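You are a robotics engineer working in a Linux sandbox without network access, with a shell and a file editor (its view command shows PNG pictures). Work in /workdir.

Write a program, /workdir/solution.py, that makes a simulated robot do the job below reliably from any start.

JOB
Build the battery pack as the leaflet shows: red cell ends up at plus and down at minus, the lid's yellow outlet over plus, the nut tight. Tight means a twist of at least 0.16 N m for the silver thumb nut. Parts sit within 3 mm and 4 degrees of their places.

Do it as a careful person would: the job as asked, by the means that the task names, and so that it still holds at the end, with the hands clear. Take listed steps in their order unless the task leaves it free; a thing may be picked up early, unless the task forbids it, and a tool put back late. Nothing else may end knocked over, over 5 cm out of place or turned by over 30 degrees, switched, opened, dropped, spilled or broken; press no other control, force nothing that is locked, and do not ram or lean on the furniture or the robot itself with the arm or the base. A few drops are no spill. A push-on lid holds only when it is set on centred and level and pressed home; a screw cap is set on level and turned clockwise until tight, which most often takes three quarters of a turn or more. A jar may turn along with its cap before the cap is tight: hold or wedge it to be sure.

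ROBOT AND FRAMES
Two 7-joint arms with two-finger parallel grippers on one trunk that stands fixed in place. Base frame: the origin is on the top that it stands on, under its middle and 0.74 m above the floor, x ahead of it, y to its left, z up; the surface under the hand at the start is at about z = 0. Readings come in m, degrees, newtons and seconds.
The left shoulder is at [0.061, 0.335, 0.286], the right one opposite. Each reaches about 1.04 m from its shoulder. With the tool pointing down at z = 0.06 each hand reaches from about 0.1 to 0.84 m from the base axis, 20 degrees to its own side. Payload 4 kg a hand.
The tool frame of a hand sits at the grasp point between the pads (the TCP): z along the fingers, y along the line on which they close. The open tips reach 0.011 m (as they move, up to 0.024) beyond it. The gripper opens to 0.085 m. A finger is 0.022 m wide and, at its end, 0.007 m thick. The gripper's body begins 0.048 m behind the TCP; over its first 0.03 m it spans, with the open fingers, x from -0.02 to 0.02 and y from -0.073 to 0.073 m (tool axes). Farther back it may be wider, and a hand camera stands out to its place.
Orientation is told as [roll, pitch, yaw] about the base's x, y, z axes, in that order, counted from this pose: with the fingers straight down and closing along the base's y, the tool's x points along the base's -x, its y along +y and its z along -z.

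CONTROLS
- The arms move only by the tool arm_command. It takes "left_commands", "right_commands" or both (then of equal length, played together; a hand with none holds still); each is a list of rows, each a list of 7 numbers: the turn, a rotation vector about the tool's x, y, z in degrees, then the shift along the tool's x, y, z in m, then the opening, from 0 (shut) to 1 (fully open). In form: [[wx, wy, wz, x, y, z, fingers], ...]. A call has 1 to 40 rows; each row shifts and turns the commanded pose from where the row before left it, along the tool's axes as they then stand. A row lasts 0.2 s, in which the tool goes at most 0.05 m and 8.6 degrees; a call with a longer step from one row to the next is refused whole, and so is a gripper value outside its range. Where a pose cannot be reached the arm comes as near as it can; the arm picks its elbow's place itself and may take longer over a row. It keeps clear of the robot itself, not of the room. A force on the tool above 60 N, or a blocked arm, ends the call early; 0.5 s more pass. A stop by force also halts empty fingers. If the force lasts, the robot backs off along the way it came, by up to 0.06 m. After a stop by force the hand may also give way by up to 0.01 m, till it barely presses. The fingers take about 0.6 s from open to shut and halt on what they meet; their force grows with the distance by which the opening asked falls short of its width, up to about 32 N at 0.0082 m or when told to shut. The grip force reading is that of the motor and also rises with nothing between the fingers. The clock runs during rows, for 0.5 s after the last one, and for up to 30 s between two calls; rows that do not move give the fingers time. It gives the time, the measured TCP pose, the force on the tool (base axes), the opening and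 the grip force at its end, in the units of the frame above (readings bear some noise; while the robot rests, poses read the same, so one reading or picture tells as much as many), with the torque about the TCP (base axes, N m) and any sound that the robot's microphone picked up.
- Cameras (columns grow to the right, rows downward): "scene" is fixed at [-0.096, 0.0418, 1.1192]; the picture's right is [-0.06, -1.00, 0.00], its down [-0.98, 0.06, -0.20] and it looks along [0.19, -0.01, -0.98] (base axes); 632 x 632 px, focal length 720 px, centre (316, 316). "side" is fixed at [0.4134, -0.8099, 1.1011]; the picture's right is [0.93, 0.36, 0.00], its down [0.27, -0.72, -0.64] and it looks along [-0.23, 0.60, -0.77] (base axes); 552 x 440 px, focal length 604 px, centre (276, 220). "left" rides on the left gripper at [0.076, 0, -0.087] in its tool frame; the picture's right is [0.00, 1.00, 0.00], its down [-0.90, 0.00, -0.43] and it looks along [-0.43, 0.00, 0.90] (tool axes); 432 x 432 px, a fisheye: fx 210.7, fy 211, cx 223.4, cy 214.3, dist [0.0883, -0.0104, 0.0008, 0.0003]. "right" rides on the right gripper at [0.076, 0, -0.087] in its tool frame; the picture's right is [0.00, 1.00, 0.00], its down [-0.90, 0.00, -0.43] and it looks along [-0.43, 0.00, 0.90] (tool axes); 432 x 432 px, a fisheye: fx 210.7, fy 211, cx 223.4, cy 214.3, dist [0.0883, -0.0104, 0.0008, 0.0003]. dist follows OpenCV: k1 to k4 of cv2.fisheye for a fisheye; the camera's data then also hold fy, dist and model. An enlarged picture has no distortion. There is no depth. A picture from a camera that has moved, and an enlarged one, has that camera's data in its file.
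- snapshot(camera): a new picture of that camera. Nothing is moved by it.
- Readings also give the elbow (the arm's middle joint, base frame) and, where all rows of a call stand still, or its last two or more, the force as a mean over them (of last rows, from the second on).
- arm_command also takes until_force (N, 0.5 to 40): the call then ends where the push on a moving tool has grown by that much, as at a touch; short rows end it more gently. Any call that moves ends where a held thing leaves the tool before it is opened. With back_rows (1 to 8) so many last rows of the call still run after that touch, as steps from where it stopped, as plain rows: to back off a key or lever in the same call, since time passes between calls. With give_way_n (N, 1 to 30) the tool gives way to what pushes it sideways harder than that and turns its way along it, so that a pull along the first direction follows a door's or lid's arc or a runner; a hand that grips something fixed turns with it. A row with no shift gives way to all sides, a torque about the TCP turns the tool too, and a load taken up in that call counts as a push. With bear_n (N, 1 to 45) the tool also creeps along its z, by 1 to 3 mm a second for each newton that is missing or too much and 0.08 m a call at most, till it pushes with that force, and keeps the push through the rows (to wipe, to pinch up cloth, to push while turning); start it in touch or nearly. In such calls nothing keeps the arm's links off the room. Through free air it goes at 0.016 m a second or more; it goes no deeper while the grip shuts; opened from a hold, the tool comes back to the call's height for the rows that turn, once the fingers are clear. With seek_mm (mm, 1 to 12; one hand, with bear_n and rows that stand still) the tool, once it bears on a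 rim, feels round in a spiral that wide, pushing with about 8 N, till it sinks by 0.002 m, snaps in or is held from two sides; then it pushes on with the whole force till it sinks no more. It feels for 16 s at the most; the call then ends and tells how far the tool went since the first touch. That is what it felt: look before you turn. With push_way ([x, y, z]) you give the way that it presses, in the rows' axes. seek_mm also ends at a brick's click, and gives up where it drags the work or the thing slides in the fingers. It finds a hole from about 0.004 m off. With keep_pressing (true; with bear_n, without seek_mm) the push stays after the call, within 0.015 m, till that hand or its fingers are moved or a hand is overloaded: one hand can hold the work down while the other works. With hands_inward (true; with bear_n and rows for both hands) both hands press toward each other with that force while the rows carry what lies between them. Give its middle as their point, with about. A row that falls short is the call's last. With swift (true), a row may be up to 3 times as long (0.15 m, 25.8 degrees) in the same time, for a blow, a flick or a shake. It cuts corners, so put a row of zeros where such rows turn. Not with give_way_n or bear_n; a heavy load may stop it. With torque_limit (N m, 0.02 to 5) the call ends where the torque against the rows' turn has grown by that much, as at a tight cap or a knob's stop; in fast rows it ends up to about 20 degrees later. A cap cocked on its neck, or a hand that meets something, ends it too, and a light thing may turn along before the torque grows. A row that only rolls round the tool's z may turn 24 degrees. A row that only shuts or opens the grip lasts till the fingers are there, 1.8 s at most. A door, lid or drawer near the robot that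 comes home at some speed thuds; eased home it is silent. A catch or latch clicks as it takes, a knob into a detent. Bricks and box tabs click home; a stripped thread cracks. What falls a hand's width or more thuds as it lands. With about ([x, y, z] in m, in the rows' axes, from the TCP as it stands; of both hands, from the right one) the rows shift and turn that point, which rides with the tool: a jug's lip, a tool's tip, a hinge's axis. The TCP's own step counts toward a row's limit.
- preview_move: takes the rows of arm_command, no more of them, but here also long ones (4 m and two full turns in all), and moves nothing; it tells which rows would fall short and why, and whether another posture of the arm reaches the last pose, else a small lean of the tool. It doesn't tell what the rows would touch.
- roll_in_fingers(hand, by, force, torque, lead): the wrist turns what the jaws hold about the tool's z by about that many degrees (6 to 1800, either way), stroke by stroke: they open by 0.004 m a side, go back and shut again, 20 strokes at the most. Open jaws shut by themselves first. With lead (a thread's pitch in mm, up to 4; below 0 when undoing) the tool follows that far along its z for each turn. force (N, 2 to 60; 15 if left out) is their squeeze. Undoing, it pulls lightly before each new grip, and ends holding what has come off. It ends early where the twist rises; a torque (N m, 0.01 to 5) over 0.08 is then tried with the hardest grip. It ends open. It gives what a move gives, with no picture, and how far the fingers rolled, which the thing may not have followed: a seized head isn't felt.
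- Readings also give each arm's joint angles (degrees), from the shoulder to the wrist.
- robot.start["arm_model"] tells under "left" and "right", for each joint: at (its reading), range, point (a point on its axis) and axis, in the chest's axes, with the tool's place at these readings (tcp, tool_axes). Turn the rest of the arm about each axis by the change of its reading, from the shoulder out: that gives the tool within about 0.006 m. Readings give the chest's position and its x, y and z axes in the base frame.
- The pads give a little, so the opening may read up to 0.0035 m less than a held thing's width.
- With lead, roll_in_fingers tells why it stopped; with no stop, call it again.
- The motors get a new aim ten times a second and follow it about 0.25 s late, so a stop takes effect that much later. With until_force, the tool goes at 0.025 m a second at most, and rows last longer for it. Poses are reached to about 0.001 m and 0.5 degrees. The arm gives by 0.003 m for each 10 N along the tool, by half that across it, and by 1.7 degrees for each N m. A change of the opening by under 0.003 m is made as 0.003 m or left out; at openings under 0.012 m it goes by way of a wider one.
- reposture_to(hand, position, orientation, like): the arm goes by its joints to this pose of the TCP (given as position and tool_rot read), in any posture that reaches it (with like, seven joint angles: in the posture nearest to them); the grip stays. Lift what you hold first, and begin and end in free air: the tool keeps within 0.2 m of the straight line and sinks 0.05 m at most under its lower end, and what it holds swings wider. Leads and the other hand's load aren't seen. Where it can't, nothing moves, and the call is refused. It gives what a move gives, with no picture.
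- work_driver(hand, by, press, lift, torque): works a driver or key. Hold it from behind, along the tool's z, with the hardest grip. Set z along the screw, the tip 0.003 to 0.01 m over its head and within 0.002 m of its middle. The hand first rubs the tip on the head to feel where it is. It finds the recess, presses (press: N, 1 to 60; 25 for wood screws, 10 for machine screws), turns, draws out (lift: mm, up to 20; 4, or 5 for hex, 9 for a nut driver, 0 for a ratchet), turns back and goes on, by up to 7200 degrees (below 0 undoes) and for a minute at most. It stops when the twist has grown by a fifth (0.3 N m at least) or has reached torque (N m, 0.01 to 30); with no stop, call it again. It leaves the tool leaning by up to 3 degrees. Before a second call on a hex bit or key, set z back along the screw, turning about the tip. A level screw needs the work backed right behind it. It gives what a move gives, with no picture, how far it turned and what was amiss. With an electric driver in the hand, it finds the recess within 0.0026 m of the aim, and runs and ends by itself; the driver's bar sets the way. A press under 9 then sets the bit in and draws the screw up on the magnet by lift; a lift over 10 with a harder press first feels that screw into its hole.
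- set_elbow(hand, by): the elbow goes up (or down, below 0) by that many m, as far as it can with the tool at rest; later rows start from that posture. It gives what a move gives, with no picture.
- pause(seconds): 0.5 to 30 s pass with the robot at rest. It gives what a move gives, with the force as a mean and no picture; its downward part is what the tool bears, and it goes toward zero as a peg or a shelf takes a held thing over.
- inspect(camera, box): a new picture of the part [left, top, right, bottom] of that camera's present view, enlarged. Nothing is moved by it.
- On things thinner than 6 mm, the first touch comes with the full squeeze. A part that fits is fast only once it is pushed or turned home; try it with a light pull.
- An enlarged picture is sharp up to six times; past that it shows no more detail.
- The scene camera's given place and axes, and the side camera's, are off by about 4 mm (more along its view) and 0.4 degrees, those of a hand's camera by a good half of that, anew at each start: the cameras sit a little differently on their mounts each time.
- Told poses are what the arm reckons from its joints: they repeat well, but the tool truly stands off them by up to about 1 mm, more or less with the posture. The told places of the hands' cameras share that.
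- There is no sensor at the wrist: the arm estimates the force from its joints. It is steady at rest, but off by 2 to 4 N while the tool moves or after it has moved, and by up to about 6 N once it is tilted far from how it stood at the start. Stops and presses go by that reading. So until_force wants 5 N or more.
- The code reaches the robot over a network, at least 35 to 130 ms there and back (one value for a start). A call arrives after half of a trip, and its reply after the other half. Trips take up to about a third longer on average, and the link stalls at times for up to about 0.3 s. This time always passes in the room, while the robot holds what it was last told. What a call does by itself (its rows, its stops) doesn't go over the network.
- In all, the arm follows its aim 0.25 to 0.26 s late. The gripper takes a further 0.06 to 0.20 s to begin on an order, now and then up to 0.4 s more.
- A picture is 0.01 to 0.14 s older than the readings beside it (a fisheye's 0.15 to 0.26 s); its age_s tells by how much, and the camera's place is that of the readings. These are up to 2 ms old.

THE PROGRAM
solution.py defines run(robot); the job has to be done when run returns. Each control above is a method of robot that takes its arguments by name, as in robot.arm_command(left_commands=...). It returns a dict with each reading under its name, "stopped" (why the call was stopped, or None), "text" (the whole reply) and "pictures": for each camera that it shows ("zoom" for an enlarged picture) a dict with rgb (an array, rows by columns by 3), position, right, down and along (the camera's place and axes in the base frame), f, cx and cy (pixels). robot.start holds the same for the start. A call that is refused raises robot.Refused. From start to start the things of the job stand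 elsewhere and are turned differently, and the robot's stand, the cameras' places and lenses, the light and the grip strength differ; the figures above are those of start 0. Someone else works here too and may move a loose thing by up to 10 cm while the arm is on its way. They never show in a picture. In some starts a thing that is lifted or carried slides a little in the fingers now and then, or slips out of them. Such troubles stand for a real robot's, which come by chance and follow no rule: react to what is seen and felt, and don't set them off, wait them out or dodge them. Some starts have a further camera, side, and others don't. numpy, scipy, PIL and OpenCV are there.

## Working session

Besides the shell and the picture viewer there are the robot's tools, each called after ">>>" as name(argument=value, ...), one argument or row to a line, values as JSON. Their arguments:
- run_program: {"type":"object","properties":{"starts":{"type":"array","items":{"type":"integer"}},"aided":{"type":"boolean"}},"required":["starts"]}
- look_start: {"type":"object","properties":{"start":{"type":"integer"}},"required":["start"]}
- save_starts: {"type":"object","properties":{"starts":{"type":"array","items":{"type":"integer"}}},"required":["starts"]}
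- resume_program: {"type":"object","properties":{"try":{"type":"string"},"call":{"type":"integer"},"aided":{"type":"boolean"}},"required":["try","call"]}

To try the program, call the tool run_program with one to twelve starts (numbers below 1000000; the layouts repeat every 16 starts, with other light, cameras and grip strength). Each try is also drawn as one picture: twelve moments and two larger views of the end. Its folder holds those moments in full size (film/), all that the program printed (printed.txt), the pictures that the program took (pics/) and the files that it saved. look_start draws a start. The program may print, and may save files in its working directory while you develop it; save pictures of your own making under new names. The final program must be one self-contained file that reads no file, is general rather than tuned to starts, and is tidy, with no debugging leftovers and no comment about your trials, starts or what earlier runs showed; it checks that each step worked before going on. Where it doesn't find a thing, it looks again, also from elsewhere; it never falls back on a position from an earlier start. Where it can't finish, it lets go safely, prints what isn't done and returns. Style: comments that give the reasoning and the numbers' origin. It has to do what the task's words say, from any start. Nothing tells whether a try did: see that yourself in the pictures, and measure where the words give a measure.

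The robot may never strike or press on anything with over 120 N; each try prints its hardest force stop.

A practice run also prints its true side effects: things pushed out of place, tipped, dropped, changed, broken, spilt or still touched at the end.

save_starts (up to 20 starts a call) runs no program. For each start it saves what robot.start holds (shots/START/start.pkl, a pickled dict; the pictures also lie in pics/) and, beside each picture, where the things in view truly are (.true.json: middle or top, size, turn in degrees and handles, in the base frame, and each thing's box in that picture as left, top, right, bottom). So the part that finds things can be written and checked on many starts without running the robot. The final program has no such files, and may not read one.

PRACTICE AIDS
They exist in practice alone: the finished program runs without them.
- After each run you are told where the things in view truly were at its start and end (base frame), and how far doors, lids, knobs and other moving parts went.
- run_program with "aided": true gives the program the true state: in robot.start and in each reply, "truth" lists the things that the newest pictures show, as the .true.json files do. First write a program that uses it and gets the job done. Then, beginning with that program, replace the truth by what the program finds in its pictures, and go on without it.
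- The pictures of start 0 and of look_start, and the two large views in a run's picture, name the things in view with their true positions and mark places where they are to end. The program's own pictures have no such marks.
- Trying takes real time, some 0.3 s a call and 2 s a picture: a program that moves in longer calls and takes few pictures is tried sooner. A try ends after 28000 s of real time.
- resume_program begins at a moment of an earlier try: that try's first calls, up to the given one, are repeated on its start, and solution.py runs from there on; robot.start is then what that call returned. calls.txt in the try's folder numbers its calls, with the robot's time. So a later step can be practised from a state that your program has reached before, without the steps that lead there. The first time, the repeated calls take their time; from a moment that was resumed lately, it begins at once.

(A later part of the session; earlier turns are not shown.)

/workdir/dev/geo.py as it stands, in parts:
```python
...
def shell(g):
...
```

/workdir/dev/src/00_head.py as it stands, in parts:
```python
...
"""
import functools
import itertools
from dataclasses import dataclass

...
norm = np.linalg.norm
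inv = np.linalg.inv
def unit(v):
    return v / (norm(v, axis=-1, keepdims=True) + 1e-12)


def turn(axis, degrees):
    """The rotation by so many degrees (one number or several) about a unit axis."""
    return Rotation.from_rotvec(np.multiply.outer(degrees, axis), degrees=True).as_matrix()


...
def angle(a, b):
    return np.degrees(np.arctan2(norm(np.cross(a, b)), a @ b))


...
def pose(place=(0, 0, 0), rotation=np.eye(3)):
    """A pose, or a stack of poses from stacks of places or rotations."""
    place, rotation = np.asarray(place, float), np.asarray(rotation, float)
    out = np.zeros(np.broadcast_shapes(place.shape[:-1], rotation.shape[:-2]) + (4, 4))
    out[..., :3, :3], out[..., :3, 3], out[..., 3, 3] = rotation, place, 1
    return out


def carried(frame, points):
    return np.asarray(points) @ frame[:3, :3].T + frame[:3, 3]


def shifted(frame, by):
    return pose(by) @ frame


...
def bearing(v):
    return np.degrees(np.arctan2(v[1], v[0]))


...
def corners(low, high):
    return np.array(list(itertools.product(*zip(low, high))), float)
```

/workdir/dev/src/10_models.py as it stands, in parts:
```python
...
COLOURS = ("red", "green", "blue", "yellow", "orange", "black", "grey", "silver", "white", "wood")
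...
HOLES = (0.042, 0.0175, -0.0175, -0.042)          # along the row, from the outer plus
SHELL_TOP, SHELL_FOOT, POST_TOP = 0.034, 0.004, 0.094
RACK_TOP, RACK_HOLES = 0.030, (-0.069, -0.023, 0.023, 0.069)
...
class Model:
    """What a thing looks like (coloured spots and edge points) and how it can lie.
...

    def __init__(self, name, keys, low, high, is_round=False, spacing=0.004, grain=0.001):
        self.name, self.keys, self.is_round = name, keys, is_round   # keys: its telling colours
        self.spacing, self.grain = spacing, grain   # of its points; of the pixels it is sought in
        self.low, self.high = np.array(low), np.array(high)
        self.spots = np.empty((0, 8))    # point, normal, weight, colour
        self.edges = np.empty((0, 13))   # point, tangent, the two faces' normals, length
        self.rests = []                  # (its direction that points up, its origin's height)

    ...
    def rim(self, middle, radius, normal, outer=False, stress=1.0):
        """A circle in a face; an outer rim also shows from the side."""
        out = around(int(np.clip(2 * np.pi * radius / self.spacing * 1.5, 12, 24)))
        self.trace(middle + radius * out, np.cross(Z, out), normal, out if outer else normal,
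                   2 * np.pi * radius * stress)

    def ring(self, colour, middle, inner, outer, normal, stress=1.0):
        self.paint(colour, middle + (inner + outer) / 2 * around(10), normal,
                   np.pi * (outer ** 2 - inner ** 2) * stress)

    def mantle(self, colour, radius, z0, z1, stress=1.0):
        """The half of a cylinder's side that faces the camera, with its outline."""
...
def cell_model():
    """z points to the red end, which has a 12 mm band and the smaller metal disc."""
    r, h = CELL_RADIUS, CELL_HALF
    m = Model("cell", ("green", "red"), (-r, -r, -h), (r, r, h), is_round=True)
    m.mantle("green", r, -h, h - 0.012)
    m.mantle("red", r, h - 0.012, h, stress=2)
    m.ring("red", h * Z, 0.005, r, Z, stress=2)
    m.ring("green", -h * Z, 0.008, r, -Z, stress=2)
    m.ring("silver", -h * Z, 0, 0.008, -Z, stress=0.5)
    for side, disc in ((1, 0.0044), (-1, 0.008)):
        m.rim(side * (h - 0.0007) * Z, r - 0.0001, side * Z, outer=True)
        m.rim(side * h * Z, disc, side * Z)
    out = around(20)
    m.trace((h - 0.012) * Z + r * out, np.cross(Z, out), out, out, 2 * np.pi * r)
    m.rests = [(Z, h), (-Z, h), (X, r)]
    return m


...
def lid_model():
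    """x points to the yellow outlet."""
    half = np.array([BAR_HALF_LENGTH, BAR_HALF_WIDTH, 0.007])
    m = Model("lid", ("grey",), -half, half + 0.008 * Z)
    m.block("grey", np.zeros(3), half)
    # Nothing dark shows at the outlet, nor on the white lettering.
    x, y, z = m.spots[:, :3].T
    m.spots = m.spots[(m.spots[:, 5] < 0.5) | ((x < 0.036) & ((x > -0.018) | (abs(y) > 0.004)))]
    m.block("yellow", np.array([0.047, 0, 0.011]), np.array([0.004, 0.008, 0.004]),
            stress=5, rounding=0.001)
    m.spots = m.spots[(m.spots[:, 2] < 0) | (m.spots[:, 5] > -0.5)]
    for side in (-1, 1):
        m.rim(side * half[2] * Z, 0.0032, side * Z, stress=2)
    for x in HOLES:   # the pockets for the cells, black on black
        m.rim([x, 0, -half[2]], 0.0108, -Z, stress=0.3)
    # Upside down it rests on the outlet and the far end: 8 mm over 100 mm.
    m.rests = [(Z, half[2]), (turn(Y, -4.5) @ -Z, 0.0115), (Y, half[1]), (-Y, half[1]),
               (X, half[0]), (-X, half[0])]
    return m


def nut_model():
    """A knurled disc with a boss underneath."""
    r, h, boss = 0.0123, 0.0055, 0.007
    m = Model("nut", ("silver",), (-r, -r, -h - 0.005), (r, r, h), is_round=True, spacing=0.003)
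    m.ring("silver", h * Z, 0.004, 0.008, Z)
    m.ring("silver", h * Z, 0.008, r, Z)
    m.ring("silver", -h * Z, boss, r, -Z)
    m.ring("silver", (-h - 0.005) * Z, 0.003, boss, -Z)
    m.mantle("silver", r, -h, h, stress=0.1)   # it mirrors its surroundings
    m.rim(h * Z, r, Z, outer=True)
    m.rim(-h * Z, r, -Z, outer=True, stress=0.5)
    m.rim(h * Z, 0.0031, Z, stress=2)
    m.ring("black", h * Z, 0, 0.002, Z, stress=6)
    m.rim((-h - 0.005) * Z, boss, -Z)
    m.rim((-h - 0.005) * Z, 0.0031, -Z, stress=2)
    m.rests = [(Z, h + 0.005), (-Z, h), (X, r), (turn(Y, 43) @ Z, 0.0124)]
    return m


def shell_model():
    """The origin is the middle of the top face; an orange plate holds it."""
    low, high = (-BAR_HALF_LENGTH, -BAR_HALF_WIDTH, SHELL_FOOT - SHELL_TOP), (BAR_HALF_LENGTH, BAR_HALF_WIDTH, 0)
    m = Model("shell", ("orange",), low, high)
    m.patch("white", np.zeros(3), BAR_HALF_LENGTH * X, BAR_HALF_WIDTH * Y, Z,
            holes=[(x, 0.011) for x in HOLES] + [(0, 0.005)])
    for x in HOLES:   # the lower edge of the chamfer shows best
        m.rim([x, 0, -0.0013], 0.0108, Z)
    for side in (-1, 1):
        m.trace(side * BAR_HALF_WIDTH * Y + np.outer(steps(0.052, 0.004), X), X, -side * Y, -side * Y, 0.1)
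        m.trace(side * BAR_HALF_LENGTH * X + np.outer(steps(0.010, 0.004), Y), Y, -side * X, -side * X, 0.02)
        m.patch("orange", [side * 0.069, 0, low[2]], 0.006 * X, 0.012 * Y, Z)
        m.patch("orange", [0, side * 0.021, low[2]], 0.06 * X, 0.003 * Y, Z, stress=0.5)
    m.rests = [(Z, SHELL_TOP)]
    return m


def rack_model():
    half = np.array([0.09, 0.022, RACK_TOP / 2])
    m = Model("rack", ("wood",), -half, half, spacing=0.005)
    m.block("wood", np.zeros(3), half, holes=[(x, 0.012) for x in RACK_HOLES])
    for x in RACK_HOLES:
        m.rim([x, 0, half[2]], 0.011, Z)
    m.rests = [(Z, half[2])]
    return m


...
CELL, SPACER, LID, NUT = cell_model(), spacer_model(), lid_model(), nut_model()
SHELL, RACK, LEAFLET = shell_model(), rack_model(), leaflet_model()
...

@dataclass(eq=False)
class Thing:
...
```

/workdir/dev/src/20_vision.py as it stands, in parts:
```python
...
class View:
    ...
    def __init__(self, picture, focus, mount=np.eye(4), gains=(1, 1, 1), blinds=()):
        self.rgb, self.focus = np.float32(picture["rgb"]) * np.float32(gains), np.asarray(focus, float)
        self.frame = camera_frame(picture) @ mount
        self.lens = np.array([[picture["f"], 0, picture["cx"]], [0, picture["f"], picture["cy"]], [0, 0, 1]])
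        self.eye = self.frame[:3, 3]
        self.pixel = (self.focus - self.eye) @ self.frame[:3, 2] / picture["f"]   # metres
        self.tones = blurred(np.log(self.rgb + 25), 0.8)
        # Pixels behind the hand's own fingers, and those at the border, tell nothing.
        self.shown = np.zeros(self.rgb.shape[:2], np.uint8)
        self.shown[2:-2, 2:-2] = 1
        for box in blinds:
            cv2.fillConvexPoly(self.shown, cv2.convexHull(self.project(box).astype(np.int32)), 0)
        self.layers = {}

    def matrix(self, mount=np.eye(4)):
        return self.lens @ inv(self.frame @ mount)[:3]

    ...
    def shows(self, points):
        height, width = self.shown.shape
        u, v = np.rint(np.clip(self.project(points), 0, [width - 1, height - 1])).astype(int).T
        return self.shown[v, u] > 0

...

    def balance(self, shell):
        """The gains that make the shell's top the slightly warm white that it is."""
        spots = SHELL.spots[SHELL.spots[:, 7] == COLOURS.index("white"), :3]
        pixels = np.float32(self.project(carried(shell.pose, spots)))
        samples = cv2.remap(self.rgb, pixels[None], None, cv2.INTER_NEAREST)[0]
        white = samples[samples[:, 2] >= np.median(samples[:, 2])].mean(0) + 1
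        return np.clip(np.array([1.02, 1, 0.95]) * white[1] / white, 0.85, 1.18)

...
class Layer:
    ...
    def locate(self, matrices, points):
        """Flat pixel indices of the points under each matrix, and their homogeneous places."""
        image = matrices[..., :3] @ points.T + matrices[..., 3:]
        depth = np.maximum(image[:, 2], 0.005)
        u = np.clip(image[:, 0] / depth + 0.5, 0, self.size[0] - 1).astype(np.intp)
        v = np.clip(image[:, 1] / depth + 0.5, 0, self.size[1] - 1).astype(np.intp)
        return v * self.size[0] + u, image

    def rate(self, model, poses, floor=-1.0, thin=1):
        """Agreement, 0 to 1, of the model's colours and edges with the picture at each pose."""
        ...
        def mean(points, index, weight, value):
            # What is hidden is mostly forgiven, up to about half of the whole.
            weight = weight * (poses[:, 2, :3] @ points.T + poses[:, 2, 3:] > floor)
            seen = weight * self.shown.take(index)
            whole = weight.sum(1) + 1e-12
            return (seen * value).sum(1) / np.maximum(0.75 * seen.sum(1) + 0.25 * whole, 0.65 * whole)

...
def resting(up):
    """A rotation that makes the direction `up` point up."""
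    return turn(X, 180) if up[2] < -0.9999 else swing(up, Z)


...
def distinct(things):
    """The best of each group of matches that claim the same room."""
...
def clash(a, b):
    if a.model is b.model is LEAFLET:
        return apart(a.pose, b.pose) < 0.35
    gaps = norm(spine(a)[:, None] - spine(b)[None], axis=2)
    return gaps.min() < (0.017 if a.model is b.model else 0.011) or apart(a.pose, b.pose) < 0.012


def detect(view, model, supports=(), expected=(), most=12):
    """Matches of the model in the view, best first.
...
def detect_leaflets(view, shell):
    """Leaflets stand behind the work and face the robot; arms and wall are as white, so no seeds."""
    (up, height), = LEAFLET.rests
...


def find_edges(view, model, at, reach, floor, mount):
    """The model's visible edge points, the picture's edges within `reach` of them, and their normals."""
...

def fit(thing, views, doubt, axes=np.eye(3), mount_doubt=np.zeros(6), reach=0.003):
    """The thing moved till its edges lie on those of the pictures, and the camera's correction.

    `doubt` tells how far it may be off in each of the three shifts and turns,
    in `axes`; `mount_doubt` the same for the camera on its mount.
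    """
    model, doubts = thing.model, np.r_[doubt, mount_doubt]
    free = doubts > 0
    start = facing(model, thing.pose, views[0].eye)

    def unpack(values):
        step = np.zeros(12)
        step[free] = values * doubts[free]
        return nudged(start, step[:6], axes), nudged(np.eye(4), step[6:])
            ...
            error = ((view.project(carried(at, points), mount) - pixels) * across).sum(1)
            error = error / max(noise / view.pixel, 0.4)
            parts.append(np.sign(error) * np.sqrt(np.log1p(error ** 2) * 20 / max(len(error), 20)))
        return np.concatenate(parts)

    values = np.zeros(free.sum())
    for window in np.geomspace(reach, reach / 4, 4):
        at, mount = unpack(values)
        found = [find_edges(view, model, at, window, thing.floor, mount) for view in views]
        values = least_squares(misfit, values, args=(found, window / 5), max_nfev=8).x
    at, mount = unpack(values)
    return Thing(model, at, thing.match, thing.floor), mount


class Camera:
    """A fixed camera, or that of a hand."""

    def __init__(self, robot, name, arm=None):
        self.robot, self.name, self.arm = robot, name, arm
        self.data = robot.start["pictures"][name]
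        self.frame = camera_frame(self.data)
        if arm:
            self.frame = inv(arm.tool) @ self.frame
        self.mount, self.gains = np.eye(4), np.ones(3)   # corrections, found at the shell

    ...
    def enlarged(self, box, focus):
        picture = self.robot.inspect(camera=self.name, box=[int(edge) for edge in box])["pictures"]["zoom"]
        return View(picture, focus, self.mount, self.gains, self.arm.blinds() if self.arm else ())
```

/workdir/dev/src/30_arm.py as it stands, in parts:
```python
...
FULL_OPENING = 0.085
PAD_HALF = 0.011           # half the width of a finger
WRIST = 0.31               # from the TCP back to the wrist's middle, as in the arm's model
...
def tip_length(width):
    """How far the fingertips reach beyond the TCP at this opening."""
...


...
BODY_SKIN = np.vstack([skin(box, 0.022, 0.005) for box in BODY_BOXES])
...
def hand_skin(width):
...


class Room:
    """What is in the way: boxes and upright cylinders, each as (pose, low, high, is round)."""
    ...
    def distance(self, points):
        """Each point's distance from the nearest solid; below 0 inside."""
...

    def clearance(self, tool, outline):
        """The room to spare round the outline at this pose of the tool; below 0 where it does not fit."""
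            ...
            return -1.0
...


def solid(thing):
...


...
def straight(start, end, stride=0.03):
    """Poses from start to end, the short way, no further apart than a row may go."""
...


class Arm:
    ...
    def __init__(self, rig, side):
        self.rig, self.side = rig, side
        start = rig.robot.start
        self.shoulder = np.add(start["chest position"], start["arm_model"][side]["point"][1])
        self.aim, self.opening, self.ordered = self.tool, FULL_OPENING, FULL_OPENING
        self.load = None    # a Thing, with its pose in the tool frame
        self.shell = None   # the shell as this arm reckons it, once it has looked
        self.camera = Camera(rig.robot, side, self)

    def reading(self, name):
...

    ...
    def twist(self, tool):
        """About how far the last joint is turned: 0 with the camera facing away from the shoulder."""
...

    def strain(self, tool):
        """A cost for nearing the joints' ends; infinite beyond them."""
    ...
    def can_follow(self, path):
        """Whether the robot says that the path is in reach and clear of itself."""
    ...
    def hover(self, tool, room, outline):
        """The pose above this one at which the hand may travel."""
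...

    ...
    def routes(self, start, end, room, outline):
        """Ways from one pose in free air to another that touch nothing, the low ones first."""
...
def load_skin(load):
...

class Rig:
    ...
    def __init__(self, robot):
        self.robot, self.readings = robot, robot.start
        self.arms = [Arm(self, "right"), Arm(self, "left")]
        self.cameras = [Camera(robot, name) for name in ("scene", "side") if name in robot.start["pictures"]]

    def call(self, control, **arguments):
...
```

```bash
cd /workdir; python3 - <<'E'
p='dev/src/10_models.py'; s=open(p).read()
s=s.replace("which has a 12 mm band","which has a 14 mm band").replace("h - 0.012","h - 0.014")
s=s.replace("""    for side, disc in ((1, 0.0044), (-1, 0.008)):
        m.rim(side * (h - 0.0007) * Z, r - 0.0001, side * Z, outer=True)
""","""    for side, disc in ((1, 0.0043), (-1, 0.008)):
        m.rim(side * (h - 0.0005) * Z, r + 0.0001, side * Z, outer=True)
""")
a=s.index("def nut_model"); b=s.index("def shell_model")
s=s[:a]+'''def nut_model():
    """A knurled disc with a boss underneath."""
    r, boss, hole = 0.0123, 0.007, 0.00325
    top, under, foot = 0.0055, -0.0045, -0.0105
    m = Model("nut", ("silver",), (-r, -r, foot), (r, r, top), 0.7, is_round=True, spacing=0.003, grain=0.0007)
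    m.ring("silver", top * Z, 0.004, 0.008, Z)
    m.ring("silver", top * Z, 0.008, r, Z)
    m.ring("black", top * Z, 0, 0.002, Z, stress=6)
    m.ring("silver", under * Z, boss, r, -Z)
    m.ring("silver", foot * Z, hole, boss, -Z)
    m.mantle("silver", r, under, top, stress=0.1)   # it mirrors its surroundings
    m.rim((top - 0.0003) * Z, r, Z, outer=True)
    m.rim(under * Z, r - 0.0002, -Z, outer=True, stress=0.5)
    m.rim(top * Z, hole, Z, stress=2)
    m.rim(foot * Z, boss, -Z)
    m.rim(foot * Z, hole, -Z, stress=2)
    # It can also lie on the edges of boss and disc together.
    m.rests = [(Z, -foot), (-Z, top), (X, r), (turn(Y, 48) @ Z, 0.0122)]
    return m


'''+s[b:]
s=s.replace("def __init__(self, name, keys, low, high, is_round","def __init__(self, name, keys, low, high, least=0.4, is_round")
s=s.replace("""        self.spacing, self.grain""","""        self.least = least   # the match from which it is believed; plain things need a higher one
        self.spacing, self.grain""")
s=s.replace("""-half, half + 0.008 * Z)""","""-half, half + 0.008 * Z, 0.5)""").replace("""("wood",), -half, half, spacing""","""("wood",), -half, half, 0.55, spacing""")
open(p,'w').write(s)

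p='dev/src/20_vision.py'; s=open(p).read()
s=s.replace("mount_doubt=np.zeros(6), reach=0.003):","mount_doubt=np.zeros(6), reach=0.003, guides=()):")
s=s.replace("""    in `axes`; `mount_doubt` the same for the camera on its mount.
""","""    in `axes`; `mount_doubt` the same for the camera on its mount. Where the views
    disagree at first, `guides` gives the pose at which each one shows the thing.
""")
s=s.replace("""        found = [find_edges(view, model, at, window, thing.floor, mount) for view in views]
        values = least_squares(misfit, values, args=(found, window / 5), max_nfev=8).x
""","""        found = [find_edges(view, model, guide, window, thing.floor, mount)
                 for view, guide in zip(views, guides or [at] * len(views))]
        values = least_squares(misfit, values, args=(found, 0.003 if guides else window / 5), max_nfev=8).x
        guides = ()
""")
s=s.replace("""    def __init__(self, robot, name, arm=None):
        self.robot, self.name, self.arm = robot, name, arm
""","""    def __init__(self, robot, name, blinds, arm=None):
        self.robot, self.name, self.blinds, self.arm = robot, name, blinds, arm
""").replace("self.arm.blinds() if self.arm else ())","self.blinds())")
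s=s.replace("# Pixels behind the hand's own fingers, and those at the border, tell nothing.","# Pixels that the robot itself covers, and those at the border, tell nothing.")
s=s.replace('''    def balance(self, shell):''','''    def match(self, thing):
        return self.layer(thing.model.grain).rate(thing.model, thing.pose[None], thing.floor)[0]

    def colour(self, name, points):
        layer = self.layer(0.001)
        index, _ = layer.locate(layer.matrix[None], points)
        return layer.colours[COLOURS.index(name)].take(index).mean()

    def balance(self, shell):''')
open(p,'w').write(s)

p='dev/src/30_arm.py'; s=open(p).read()
s=s.replace("Camera(rig.robot, side, self)","Camera(rig.robot, side, self.blinds, self)")
s=s.replace("""        self.cameras = [Camera(robot, name) for name in ("scene", "side") if name in robot.start["pictures"]]
""","""        self.cameras = [Camera(robot, name, self.blinds) for name in ("scene", "side")
                        if name in robot.start["pictures"]]

    def blinds(self):
        \"\"\"The corners of boxes that lie within the arms' links.\"\"\"
        cube, boxes = corners([-0.03] * 3, [0.03] * 3), []
        for arm in self.arms:
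            joints = [arm.shoulder * [1, 1, 0], arm.shoulder, arm.reading("elbow"),
                      *carried(arm.tool, [-WRIST * Z, -0.06 * Z])]
            boxes += [np.vstack([a + cube, b + cube]) for a, b in zip(joints, joints[1:])]
        return boxes
""")
open(p,'w').write(s)
E
sed -i 's/^import itertools/import heapq\nimport itertools/' dev/src/00_head.py
cat > dev/src/40_bench.py <<'E'
# --------------------------------------------------------------------- bench

PARTS = (CELL, SPACER, LID, NUT)
THREAD = 0.006   # the nut is set on this far above its seat; the pitch is 1 mm

# Where each part ends, in the shell's frame, whose x points to the outer plus.
SEATS = [Thing(CELL, pose([x, 0, 0.009], resting(Z if k % 2 == 0 else -Z)), floor=SHELL_TOP)
         for k, x in enumerate(HOLES)]
SEATS += [Thing(SPACER, pose(0.0275 * Z)), Thing(LID, pose(0.045 * Z)), Thing(NUT, pose(0.0625 * Z))]

# The robot's own foot, the plate on it, its pole and the arms' bases.
ROBOT_SOLIDS = [(np.eye(4), (-0.052, -0.052, 0), (0.052, 0.052, 0.09), True),
                (np.eye(4), (-0.09, -0.02, 0.085), (0.08, 0.02, 0.106), False),
                (np.eye(4), (-0.03, -0.03, 0), (0.03, 0.03, 0.6), True),
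                (pose([0.06, 0.33, 0]), (-0.06, -0.06, 0), (0.06, 0.06, 0.35), True),
                (pose([0.06, -0.33, 0]), (-0.06, -0.06, 0), (0.06, 0.06, 0.35), True)]


def seated_at(seat, shell):
    return Thing(seat.model, shell.pose @ seat.pose, floor=seat.floor)


class Bench:
    """What is believed to be where."""

    def __init__(self):
        self.shell, self.rack, self.leaflets = None, None, []
        self.loose = []     # parts that are not yet in the pack, with their matches as weights
        self.filled = []    # seats
        self.mirages = []   # matches that a closer look did not bear out

    def open_seats(self, model):
        return [seat for seat in SEATS if seat.model is model and seat not in self.filled]

    def candidates(self, model):
        things = sorted((thing for thing in self.loose if thing.model is model), key=lambda t: -t.match)
        return things[:len(self.open_seats(model))]

    def is_complete(self):
        return bool(self.rack and self.leaflets) and all(
            len(self.candidates(model)) == len(self.open_seats(model)) for model in PARTS)

    def room(self, without=None):
        things = [self.rack, *self.leaflets, *self.loose]
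        solids = list(ROBOT_SOLIDS)
        if self.shell:
            things += [self.shell] + [seated_at(seat, self.shell) for seat in self.filled]
            foot = pose(-SHELL_TOP * Z) @ self.shell.pose
            solids += [(foot, (-0.078, -0.026, 0), (0.078, 0.026, SHELL_FOOT), False),   # the plate
                       (foot, (-0.061, -0.019, 0), (0.061, 0.019, 0.012), False),        # its rim
                       (foot, (-0.005, -0.005, 0), (0.005, 0.005, POST_TOP), True)]
        if not self.leaflets:   # till one is seen, it may stand anywhere beyond the work
            front = self.shell.place[0] + 0.2 if self.shell else 0.45
            solids.append((np.eye(4), (front + 0.05, -2, 0), (2, 2, 0.27), False))
        return Room(solids + [solid(thing) for thing in things if thing and thing is not without])

    def supports(self):
        """What a part may lie on or stand in: (thing, height of its top, depth of its holes)."""
        supports = [(self.shell, SHELL_TOP, 0.026)] + [(self.rack, RACK_TOP, 0.024)] * bool(self.rack)
        if len(self.filled) >= 4:
            top = 0.086 if len(self.filled) >= 6 else 0.078
            supports[0] = (self.shell, top, 0)
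        return supports

    def is_plausible(self, thing, view):
        """Whether a match is in the work area and is no drawing, nor a glint on another thing."""
        x, y = thing.place[:2] - self.shell.place[:2]
        if abs(y) > 0.5 or not -0.4 < x < 0.4:
            return False
        seated = [seated_at(seat, self.shell) for seat in self.filled]
        if any(other.model is thing.model and clash(thing, other) for other in seated):
            return False
        covers = list(self.leaflets)
        if thing.model is NUT:
            covers += [other for other in self.loose + seated if other.model is CELL]
        sight = thing.place + np.outer(np.arange(0.02, 0.4, 0.005), unit(view.eye - thing.place))
        return not covers or Room([solid(cover) for cover in covers]).distance(sight).min() > 0

    def note_leaflets(self, view):
        found = [thing for thing in detect_leaflets(view, self.shell) if thing.match > LEAFLET.least]
        self.leaflets = distinct(self.leaflets + found)

    def note(self, view, close=False):
        """Takes in all that the view shows; what it should show and doesn't loses weight."""
        racks = detect(view, RACK, expected=[self.rack.place] if self.rack else [], most=0 if close else 8)
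        for rack in racks[:1]:
            whole = view.shows(carried(rack.pose, corners(RACK.low, RACK.high))).mean() > 0.8
            if rack.match > RACK.least and whole and self.is_plausible(rack, view):
                self.rack = rack
        for model in PARTS:
            if not self.open_seats(model):
                continue
            known = [thing for thing in self.loose if thing.model is model and view.shows(thing.place)[0]]
            found = detect(view, model, self.supports(), [thing.place for thing in known], most=5 if close else 10)
            for thing in found:
                if not close and any(mirage.model is model and clash(thing, mirage) for mirage in self.mirages):
                    thing.match /= 2
            found = [thing for thing in found if thing.match > model.least and self.is_plausible(thing, view)]
            for thing in known:
                thing.match *= 0.6 if close else 0.8
            self.loose = [thing for thing in self.loose if thing.match > 0.15 and not any(
                thing.model is model and clash(thing, new) for new in found)] + found

    def forget(self, thing):
        self.loose = [other for other in self.loose if other is not thing]


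E
cat > dev/src/50_plan.py <<'E'
# ------------------------------------------------------------------ planning
# A plan is one grip and the place to which it takes the part. The hand may
# lean about the line on which it closes, so one plan can turn a part by a
# quarter turn: gripped leaning one way, set down leaning the other.

LEANS = (0, 6, -6, 12, -12, 18, -18, 25, -25, 35, -35, 45, -45, 55, -55, 65, -65)
SIDE_GAP = 0.006   # between pad and part before the grip


@dataclass(eq=False)
class Plan:
    arm: Arm
    part: Thing
    grip: np.ndarray      # the tool's pose in the part's frame
    width: float
    up: np.ndarray        # the part's direction that is to point up
    moves_left: int       # after this one; 0 if this one seats the part
    seat: Thing = None
    place: np.ndarray = None   # where the part's origin is to go
    across: float = 0.0        # the bearing of the tool's y there

    @property
    def tool(self):
        return self.part.pose @ self.grip

    @property
    def opening(self):
        return min(self.width + 2 * SIDE_GAP, FULL_OPENING)

    @property
    def load(self):
        return Thing(self.part.model, inv(self.grip))

    def release(self, load):
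        """The tool's pose that brings the load, as it sits in the fingers, to its place."""
        rotation = resting(load.pose[:3, :3] @ self.up)
        rotation = turn(Z, self.across - bearing(rotation[:, 1])) @ rotation
        return pose(self.place - rotation @ load.place, rotation)


def seat_ups(seat):
    return [Z, -Z] if seat.model is SPACER else [seat.up]


def turns_needed(model, up, seats):
    """Quarter turns from resting with `up` up to the way that a seat takes it."""
    best = max(up @ wanted for seat in seats for wanted in seat_ups(seat))
    # A bar is too long to be gripped by its ends, so from its side it goes by way of its end.
    on_side = not model.is_round and abs(up[1]) > 0.7
    return 0 if best > 0.85 else 2 if best < -0.5 or on_side else 1


def rest_height(model, up):
    if model.is_round and abs(up[2]) < 0.5:
        return model.high[0]
    return -(corners(model.low, model.high) @ up).min()


def holds(part):
    """Ways to pinch the part: (cost, closing direction, width, point between the pads)."""
    model, size = part.model, part.model.high - part.model.low
    if model.is_round:
        level = unit(np.cross(Z, part.up + 1e-6 * X))
        points = [(0, 0.0)]
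        if model is CELL:   # near its top, if it stands, so that the fingers stay out of its hole
            points = [(0, 0.016 * np.sign(part.up[2]))] if abs(part.up[2]) > 0.7 else [(0, 0.0), (1, 0.018), (1, -0.018)]
        ways = [(cost, axis, size[0], z * Z) for cost, z in points
                for axis in turn(Z, np.arange(0.0, 180, 15)) @ level]
        ways.append((2, Z, size[2], (model.low + model.high) / 2))
    else:
        ways = [(40 * abs(x), Y, size[1], x * X) for x in (0, 0.02, -0.02, 0.04, -0.04)]
        ways += [(40 * abs(x), Z, -2 * model.low[2], x * X) for x in (0, 0.02, -0.02)]
    return [way for way in ways if abs(way[1] @ part.up) < 0.35]


def shallower(grip, width, up, height):
    """The grip raised along `up` till the fingertips clear a surface `height` under the part's origin."""
    tips = [(x, y, tip_length(width)) for x in (-PAD_HALF, PAD_HALF) for y in (-width / 2 - 0.013, width / 2 + 0.013)]
    return shifted(grip, max(0, 0.002 - height - (carried(grip, tips) @ up).min()) * up)


def grips(part, seats):
    """All grips that get the part on, or at least elsewhere: (cost, grip, width, up, moves left)."""
    model = part.model
    turns = turns_needed(model, part.up, seats)
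    underside = min(part.place[2], -(model.edges[:, :3] @ part.up).min()) if part.floor < 0 else 1.0
    for cost, axis, width, point in holds(part):
        if not model.is_round:
            ups = [up for up in (*np.eye(3), *-np.eye(3)) if abs(up @ axis) < 0.1]
        elif axis is Z:
            ups = [unit(part.up * [1, 1, 0])]
        else:
            ups = [Z, -Z, np.cross(axis, Z), np.cross(Z, axis)]
        ups = [(up, turns_needed(model, up, seats)) for up in ups]
        ups = [(up, left) for up, left in ups if left < turns or (left == turns and up @ part.up > 0.7)]
        down = unit(axis * (part.up @ axis) - part.up)
        for lean, z in zip(LEANS, turn(axis, np.array(LEANS, float)) @ down):
            for (up, left), y in itertools.product(ups, (axis, -axis)):
                end_lean = angle(z, -up)
                if end_lean > 66:
                    continue
                # The tips pass 12 mm beyond the point, or as far as the table lets them.
                grip = pose(point + (0.012 - tip_length(width)) * z, np.c_[np.cross(y, z), y, z])
                grip = shallower(shallower(grip, width, part.up, underside), width, up, rest_height(model, up))
                x, _, depth = carried(inv(grip), point)
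                hold = min(PAD_HALF - abs(x), tip_length(width) - depth)
                if hold < -0.002:
                    continue
                price = cost + (lean ** 2 + end_lean ** 2) / 900 + (abs(lean) + end_lean) / 20
                price += 800 * max(0, 0.003 - hold)
                yield price + 30 * (left + 1), grip, width, up, left + 1
                if left == 0 and model is not NUT and end_lean < 26:
                    yield price, grip, width, up, 0
                elif left == 0 and end_lean < 1:
                    # The wrist turns the nut, so it must be held straight, and
                    # high enough for the tips to stay off the lid.
                    yield price, shallower(grip, width, up, rest_height(model, up) - 0.003), width, up, 0


def cramped(clearance):
    """A cost for passing close to other things; infinite where there is no room."""
    return np.inf if clearance < 0 else 4 * max(0, 1 - clearance / 0.012) ** 2


def pose_cost(arm, tool, room, opening):
    """The cost of going down to this pose; infinite if the hand cannot."""
    cost = arm.strain(tool) + arm.strain(shifted(tool, 0.11 * Z)) / 4
    for lift in (0, 0.025, 0.05):
        if cost < np.inf:
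            cost += cramped(room.clearance(shifted(tool, lift * Z), hand_skin(round(opening, 3)))) / (1 + 80 * lift)
    return cost


def free_spots(arm, bench, room, model):
    """Points on the bare table, in easy reach and well away from everything, the best first."""
    x, y, _ = bench.shell.place
    spots = np.array([(a, b, 0.0) for a in np.arange(x - 0.16, x + 0.2, 0.02) for b in np.arange(y - 0.3, y + 0.31, 0.02)])
    space = np.minimum(room.distance(spots + 0.003 * Z), room.distance(spots + 0.09 * Z))
    radius = norm((spots - arm.shoulder)[:, :2], axis=1)
    cost = 60 * np.maximum(0, 0.11 - space) + 3 * norm(spots - bench.shell.place, axis=1) + 8 * abs(radius - 0.45)
    chosen = []
    for i in np.argsort(cost):
        if (space[i] > model.high[0] + 0.03 and 0.28 < radius[i] < 0.66 and spots[i, 0] > 0.08
                and all(norm(spots[i] - spot) > 0.05 for _, spot in chosen)):
            chosen.append((cost[i], spots[i]))
    return chosen[:8]


def endings(plan, load, bench, room, spots):
    """The plan with each place to which it can take the load, as (cost, plan), the best first."""
    arm, model = plan.arm, load.model
    if plan.moves_left:
        places = [(cost, None, spot + rest_height(model, plan.up) * Z, across)
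                  for cost, spot in spots for across in range(0, 360, 30)]
    else:
        # The fingers only find room on either side of the row.
        row = bearing(arm.shell.pose[:3, 0])
        places = [(0, seat, carried(arm.shell.pose, seat.place) + THREAD * (model is NUT) * Z, row + side)
                  for seat in bench.open_seats(model) if any(up @ plan.up > 0.9 for up in seat_ups(seat))
                  for side in (range(0, 360, 30) if model is NUT else (90, -90))]
    found = []
    for cost, seat, place, across in places:
        if len(found) >= 3 and plan.moves_left and cost > found[2][0]:
            break
        ending = dataclasses.replace(plan, seat=seat, place=place, across=across)
        tool = ending.release(load)
        if seat and model is LID and (tool @ load.pose)[:3, 0] @ arm.shell.pose[:3, 0] < 0:
            continue
        if seat and model is NUT:   # leave the wrist room to turn clockwise
            cost += abs(arm.twist(tool) - 70) / 15
        cost += pose_cost(arm, tool, room, plan.opening)
        if cost < np.inf:
            found = sorted(found + [(cost, ending)], key=lambda pair: pair[0])
    return found[:3]


def plans(part, arms, bench):
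    """Plans for the part, the best first. `arms` gives a cost for each arm that may be used.

    Only the plan at the head of the queue is checked for room and given its
    ending; it then queues again with its full cost.
    """
    room, itself = bench.room(without=part), Room([solid(part)])
    spots = {arm: free_spots(arm, bench, room, part.model) for arm in arms}
    tickets, queue, tried = itertools.count(), [], 0
    for cost, *details in grips(part, bench.open_seats(part.model)):
        queue += [(cost + price, next(tickets), Plan(arm, part, *details)) for arm, price in arms.items()]
    heapq.heapify(queue)
    while queue and tried < 400:
        cost, _, plan = heapq.heappop(queue)
        if plan.place is not None:
            yield plan
            continue
        cost += pose_cost(plan.arm, plan.tool, room, plan.opening)
        if cost == np.inf or itself.distance(carried(plan.tool, BODY_SKIN[:, :3])).min() < 0.004:
            continue
        tried += plan.moves_left > 0
        for price, ending in endings(plan, plan.load, bench, room, spots[plan.arm])[:2]:
            heapq.heappush(queue, (cost + price, next(tickets), ending))


def is_feasible(plan, bench):
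    """Whether the robot agrees that the arm can carry out the whole plan from where it is."""
    arm = plan.arm
    empty = hand_skin(round(plan.opening, 3))
    path, at = [], arm.aim
    for goal, room, outline in ((plan.tool, bench.room(), empty),
                                (plan.release(plan.load), bench.room(plan.part), np.vstack([empty, load_skin(plan.load)]))):
        start, end = arm.hover(at, room, outline), arm.hover(goal, room, outline)
        route = next(arm.routes(start, end, room, outline), None)
        if route is None:
            return False
        path += straight(at, start) + route + straight(end, goal)
        at = goal
    return arm.can_follow(path)


E
sed -i 's/^from dataclasses import dataclass$//; s/^import functools/import dataclasses\nimport functools/' dev/src/00_head.py; sed -i 's/^@dataclass(/@dataclasses.dataclass(/' dev/src/*.py; sed -n 8,20p dev/src/00_head.py
```

```text
"""
import dataclasses
import functools
import heapq
import itertools


import cv2
import numpy as np
from scipy.optimize import least_squares
from scipy.spatial.transform import Rotation

# ------------------------------------------------------------------ geometry
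```

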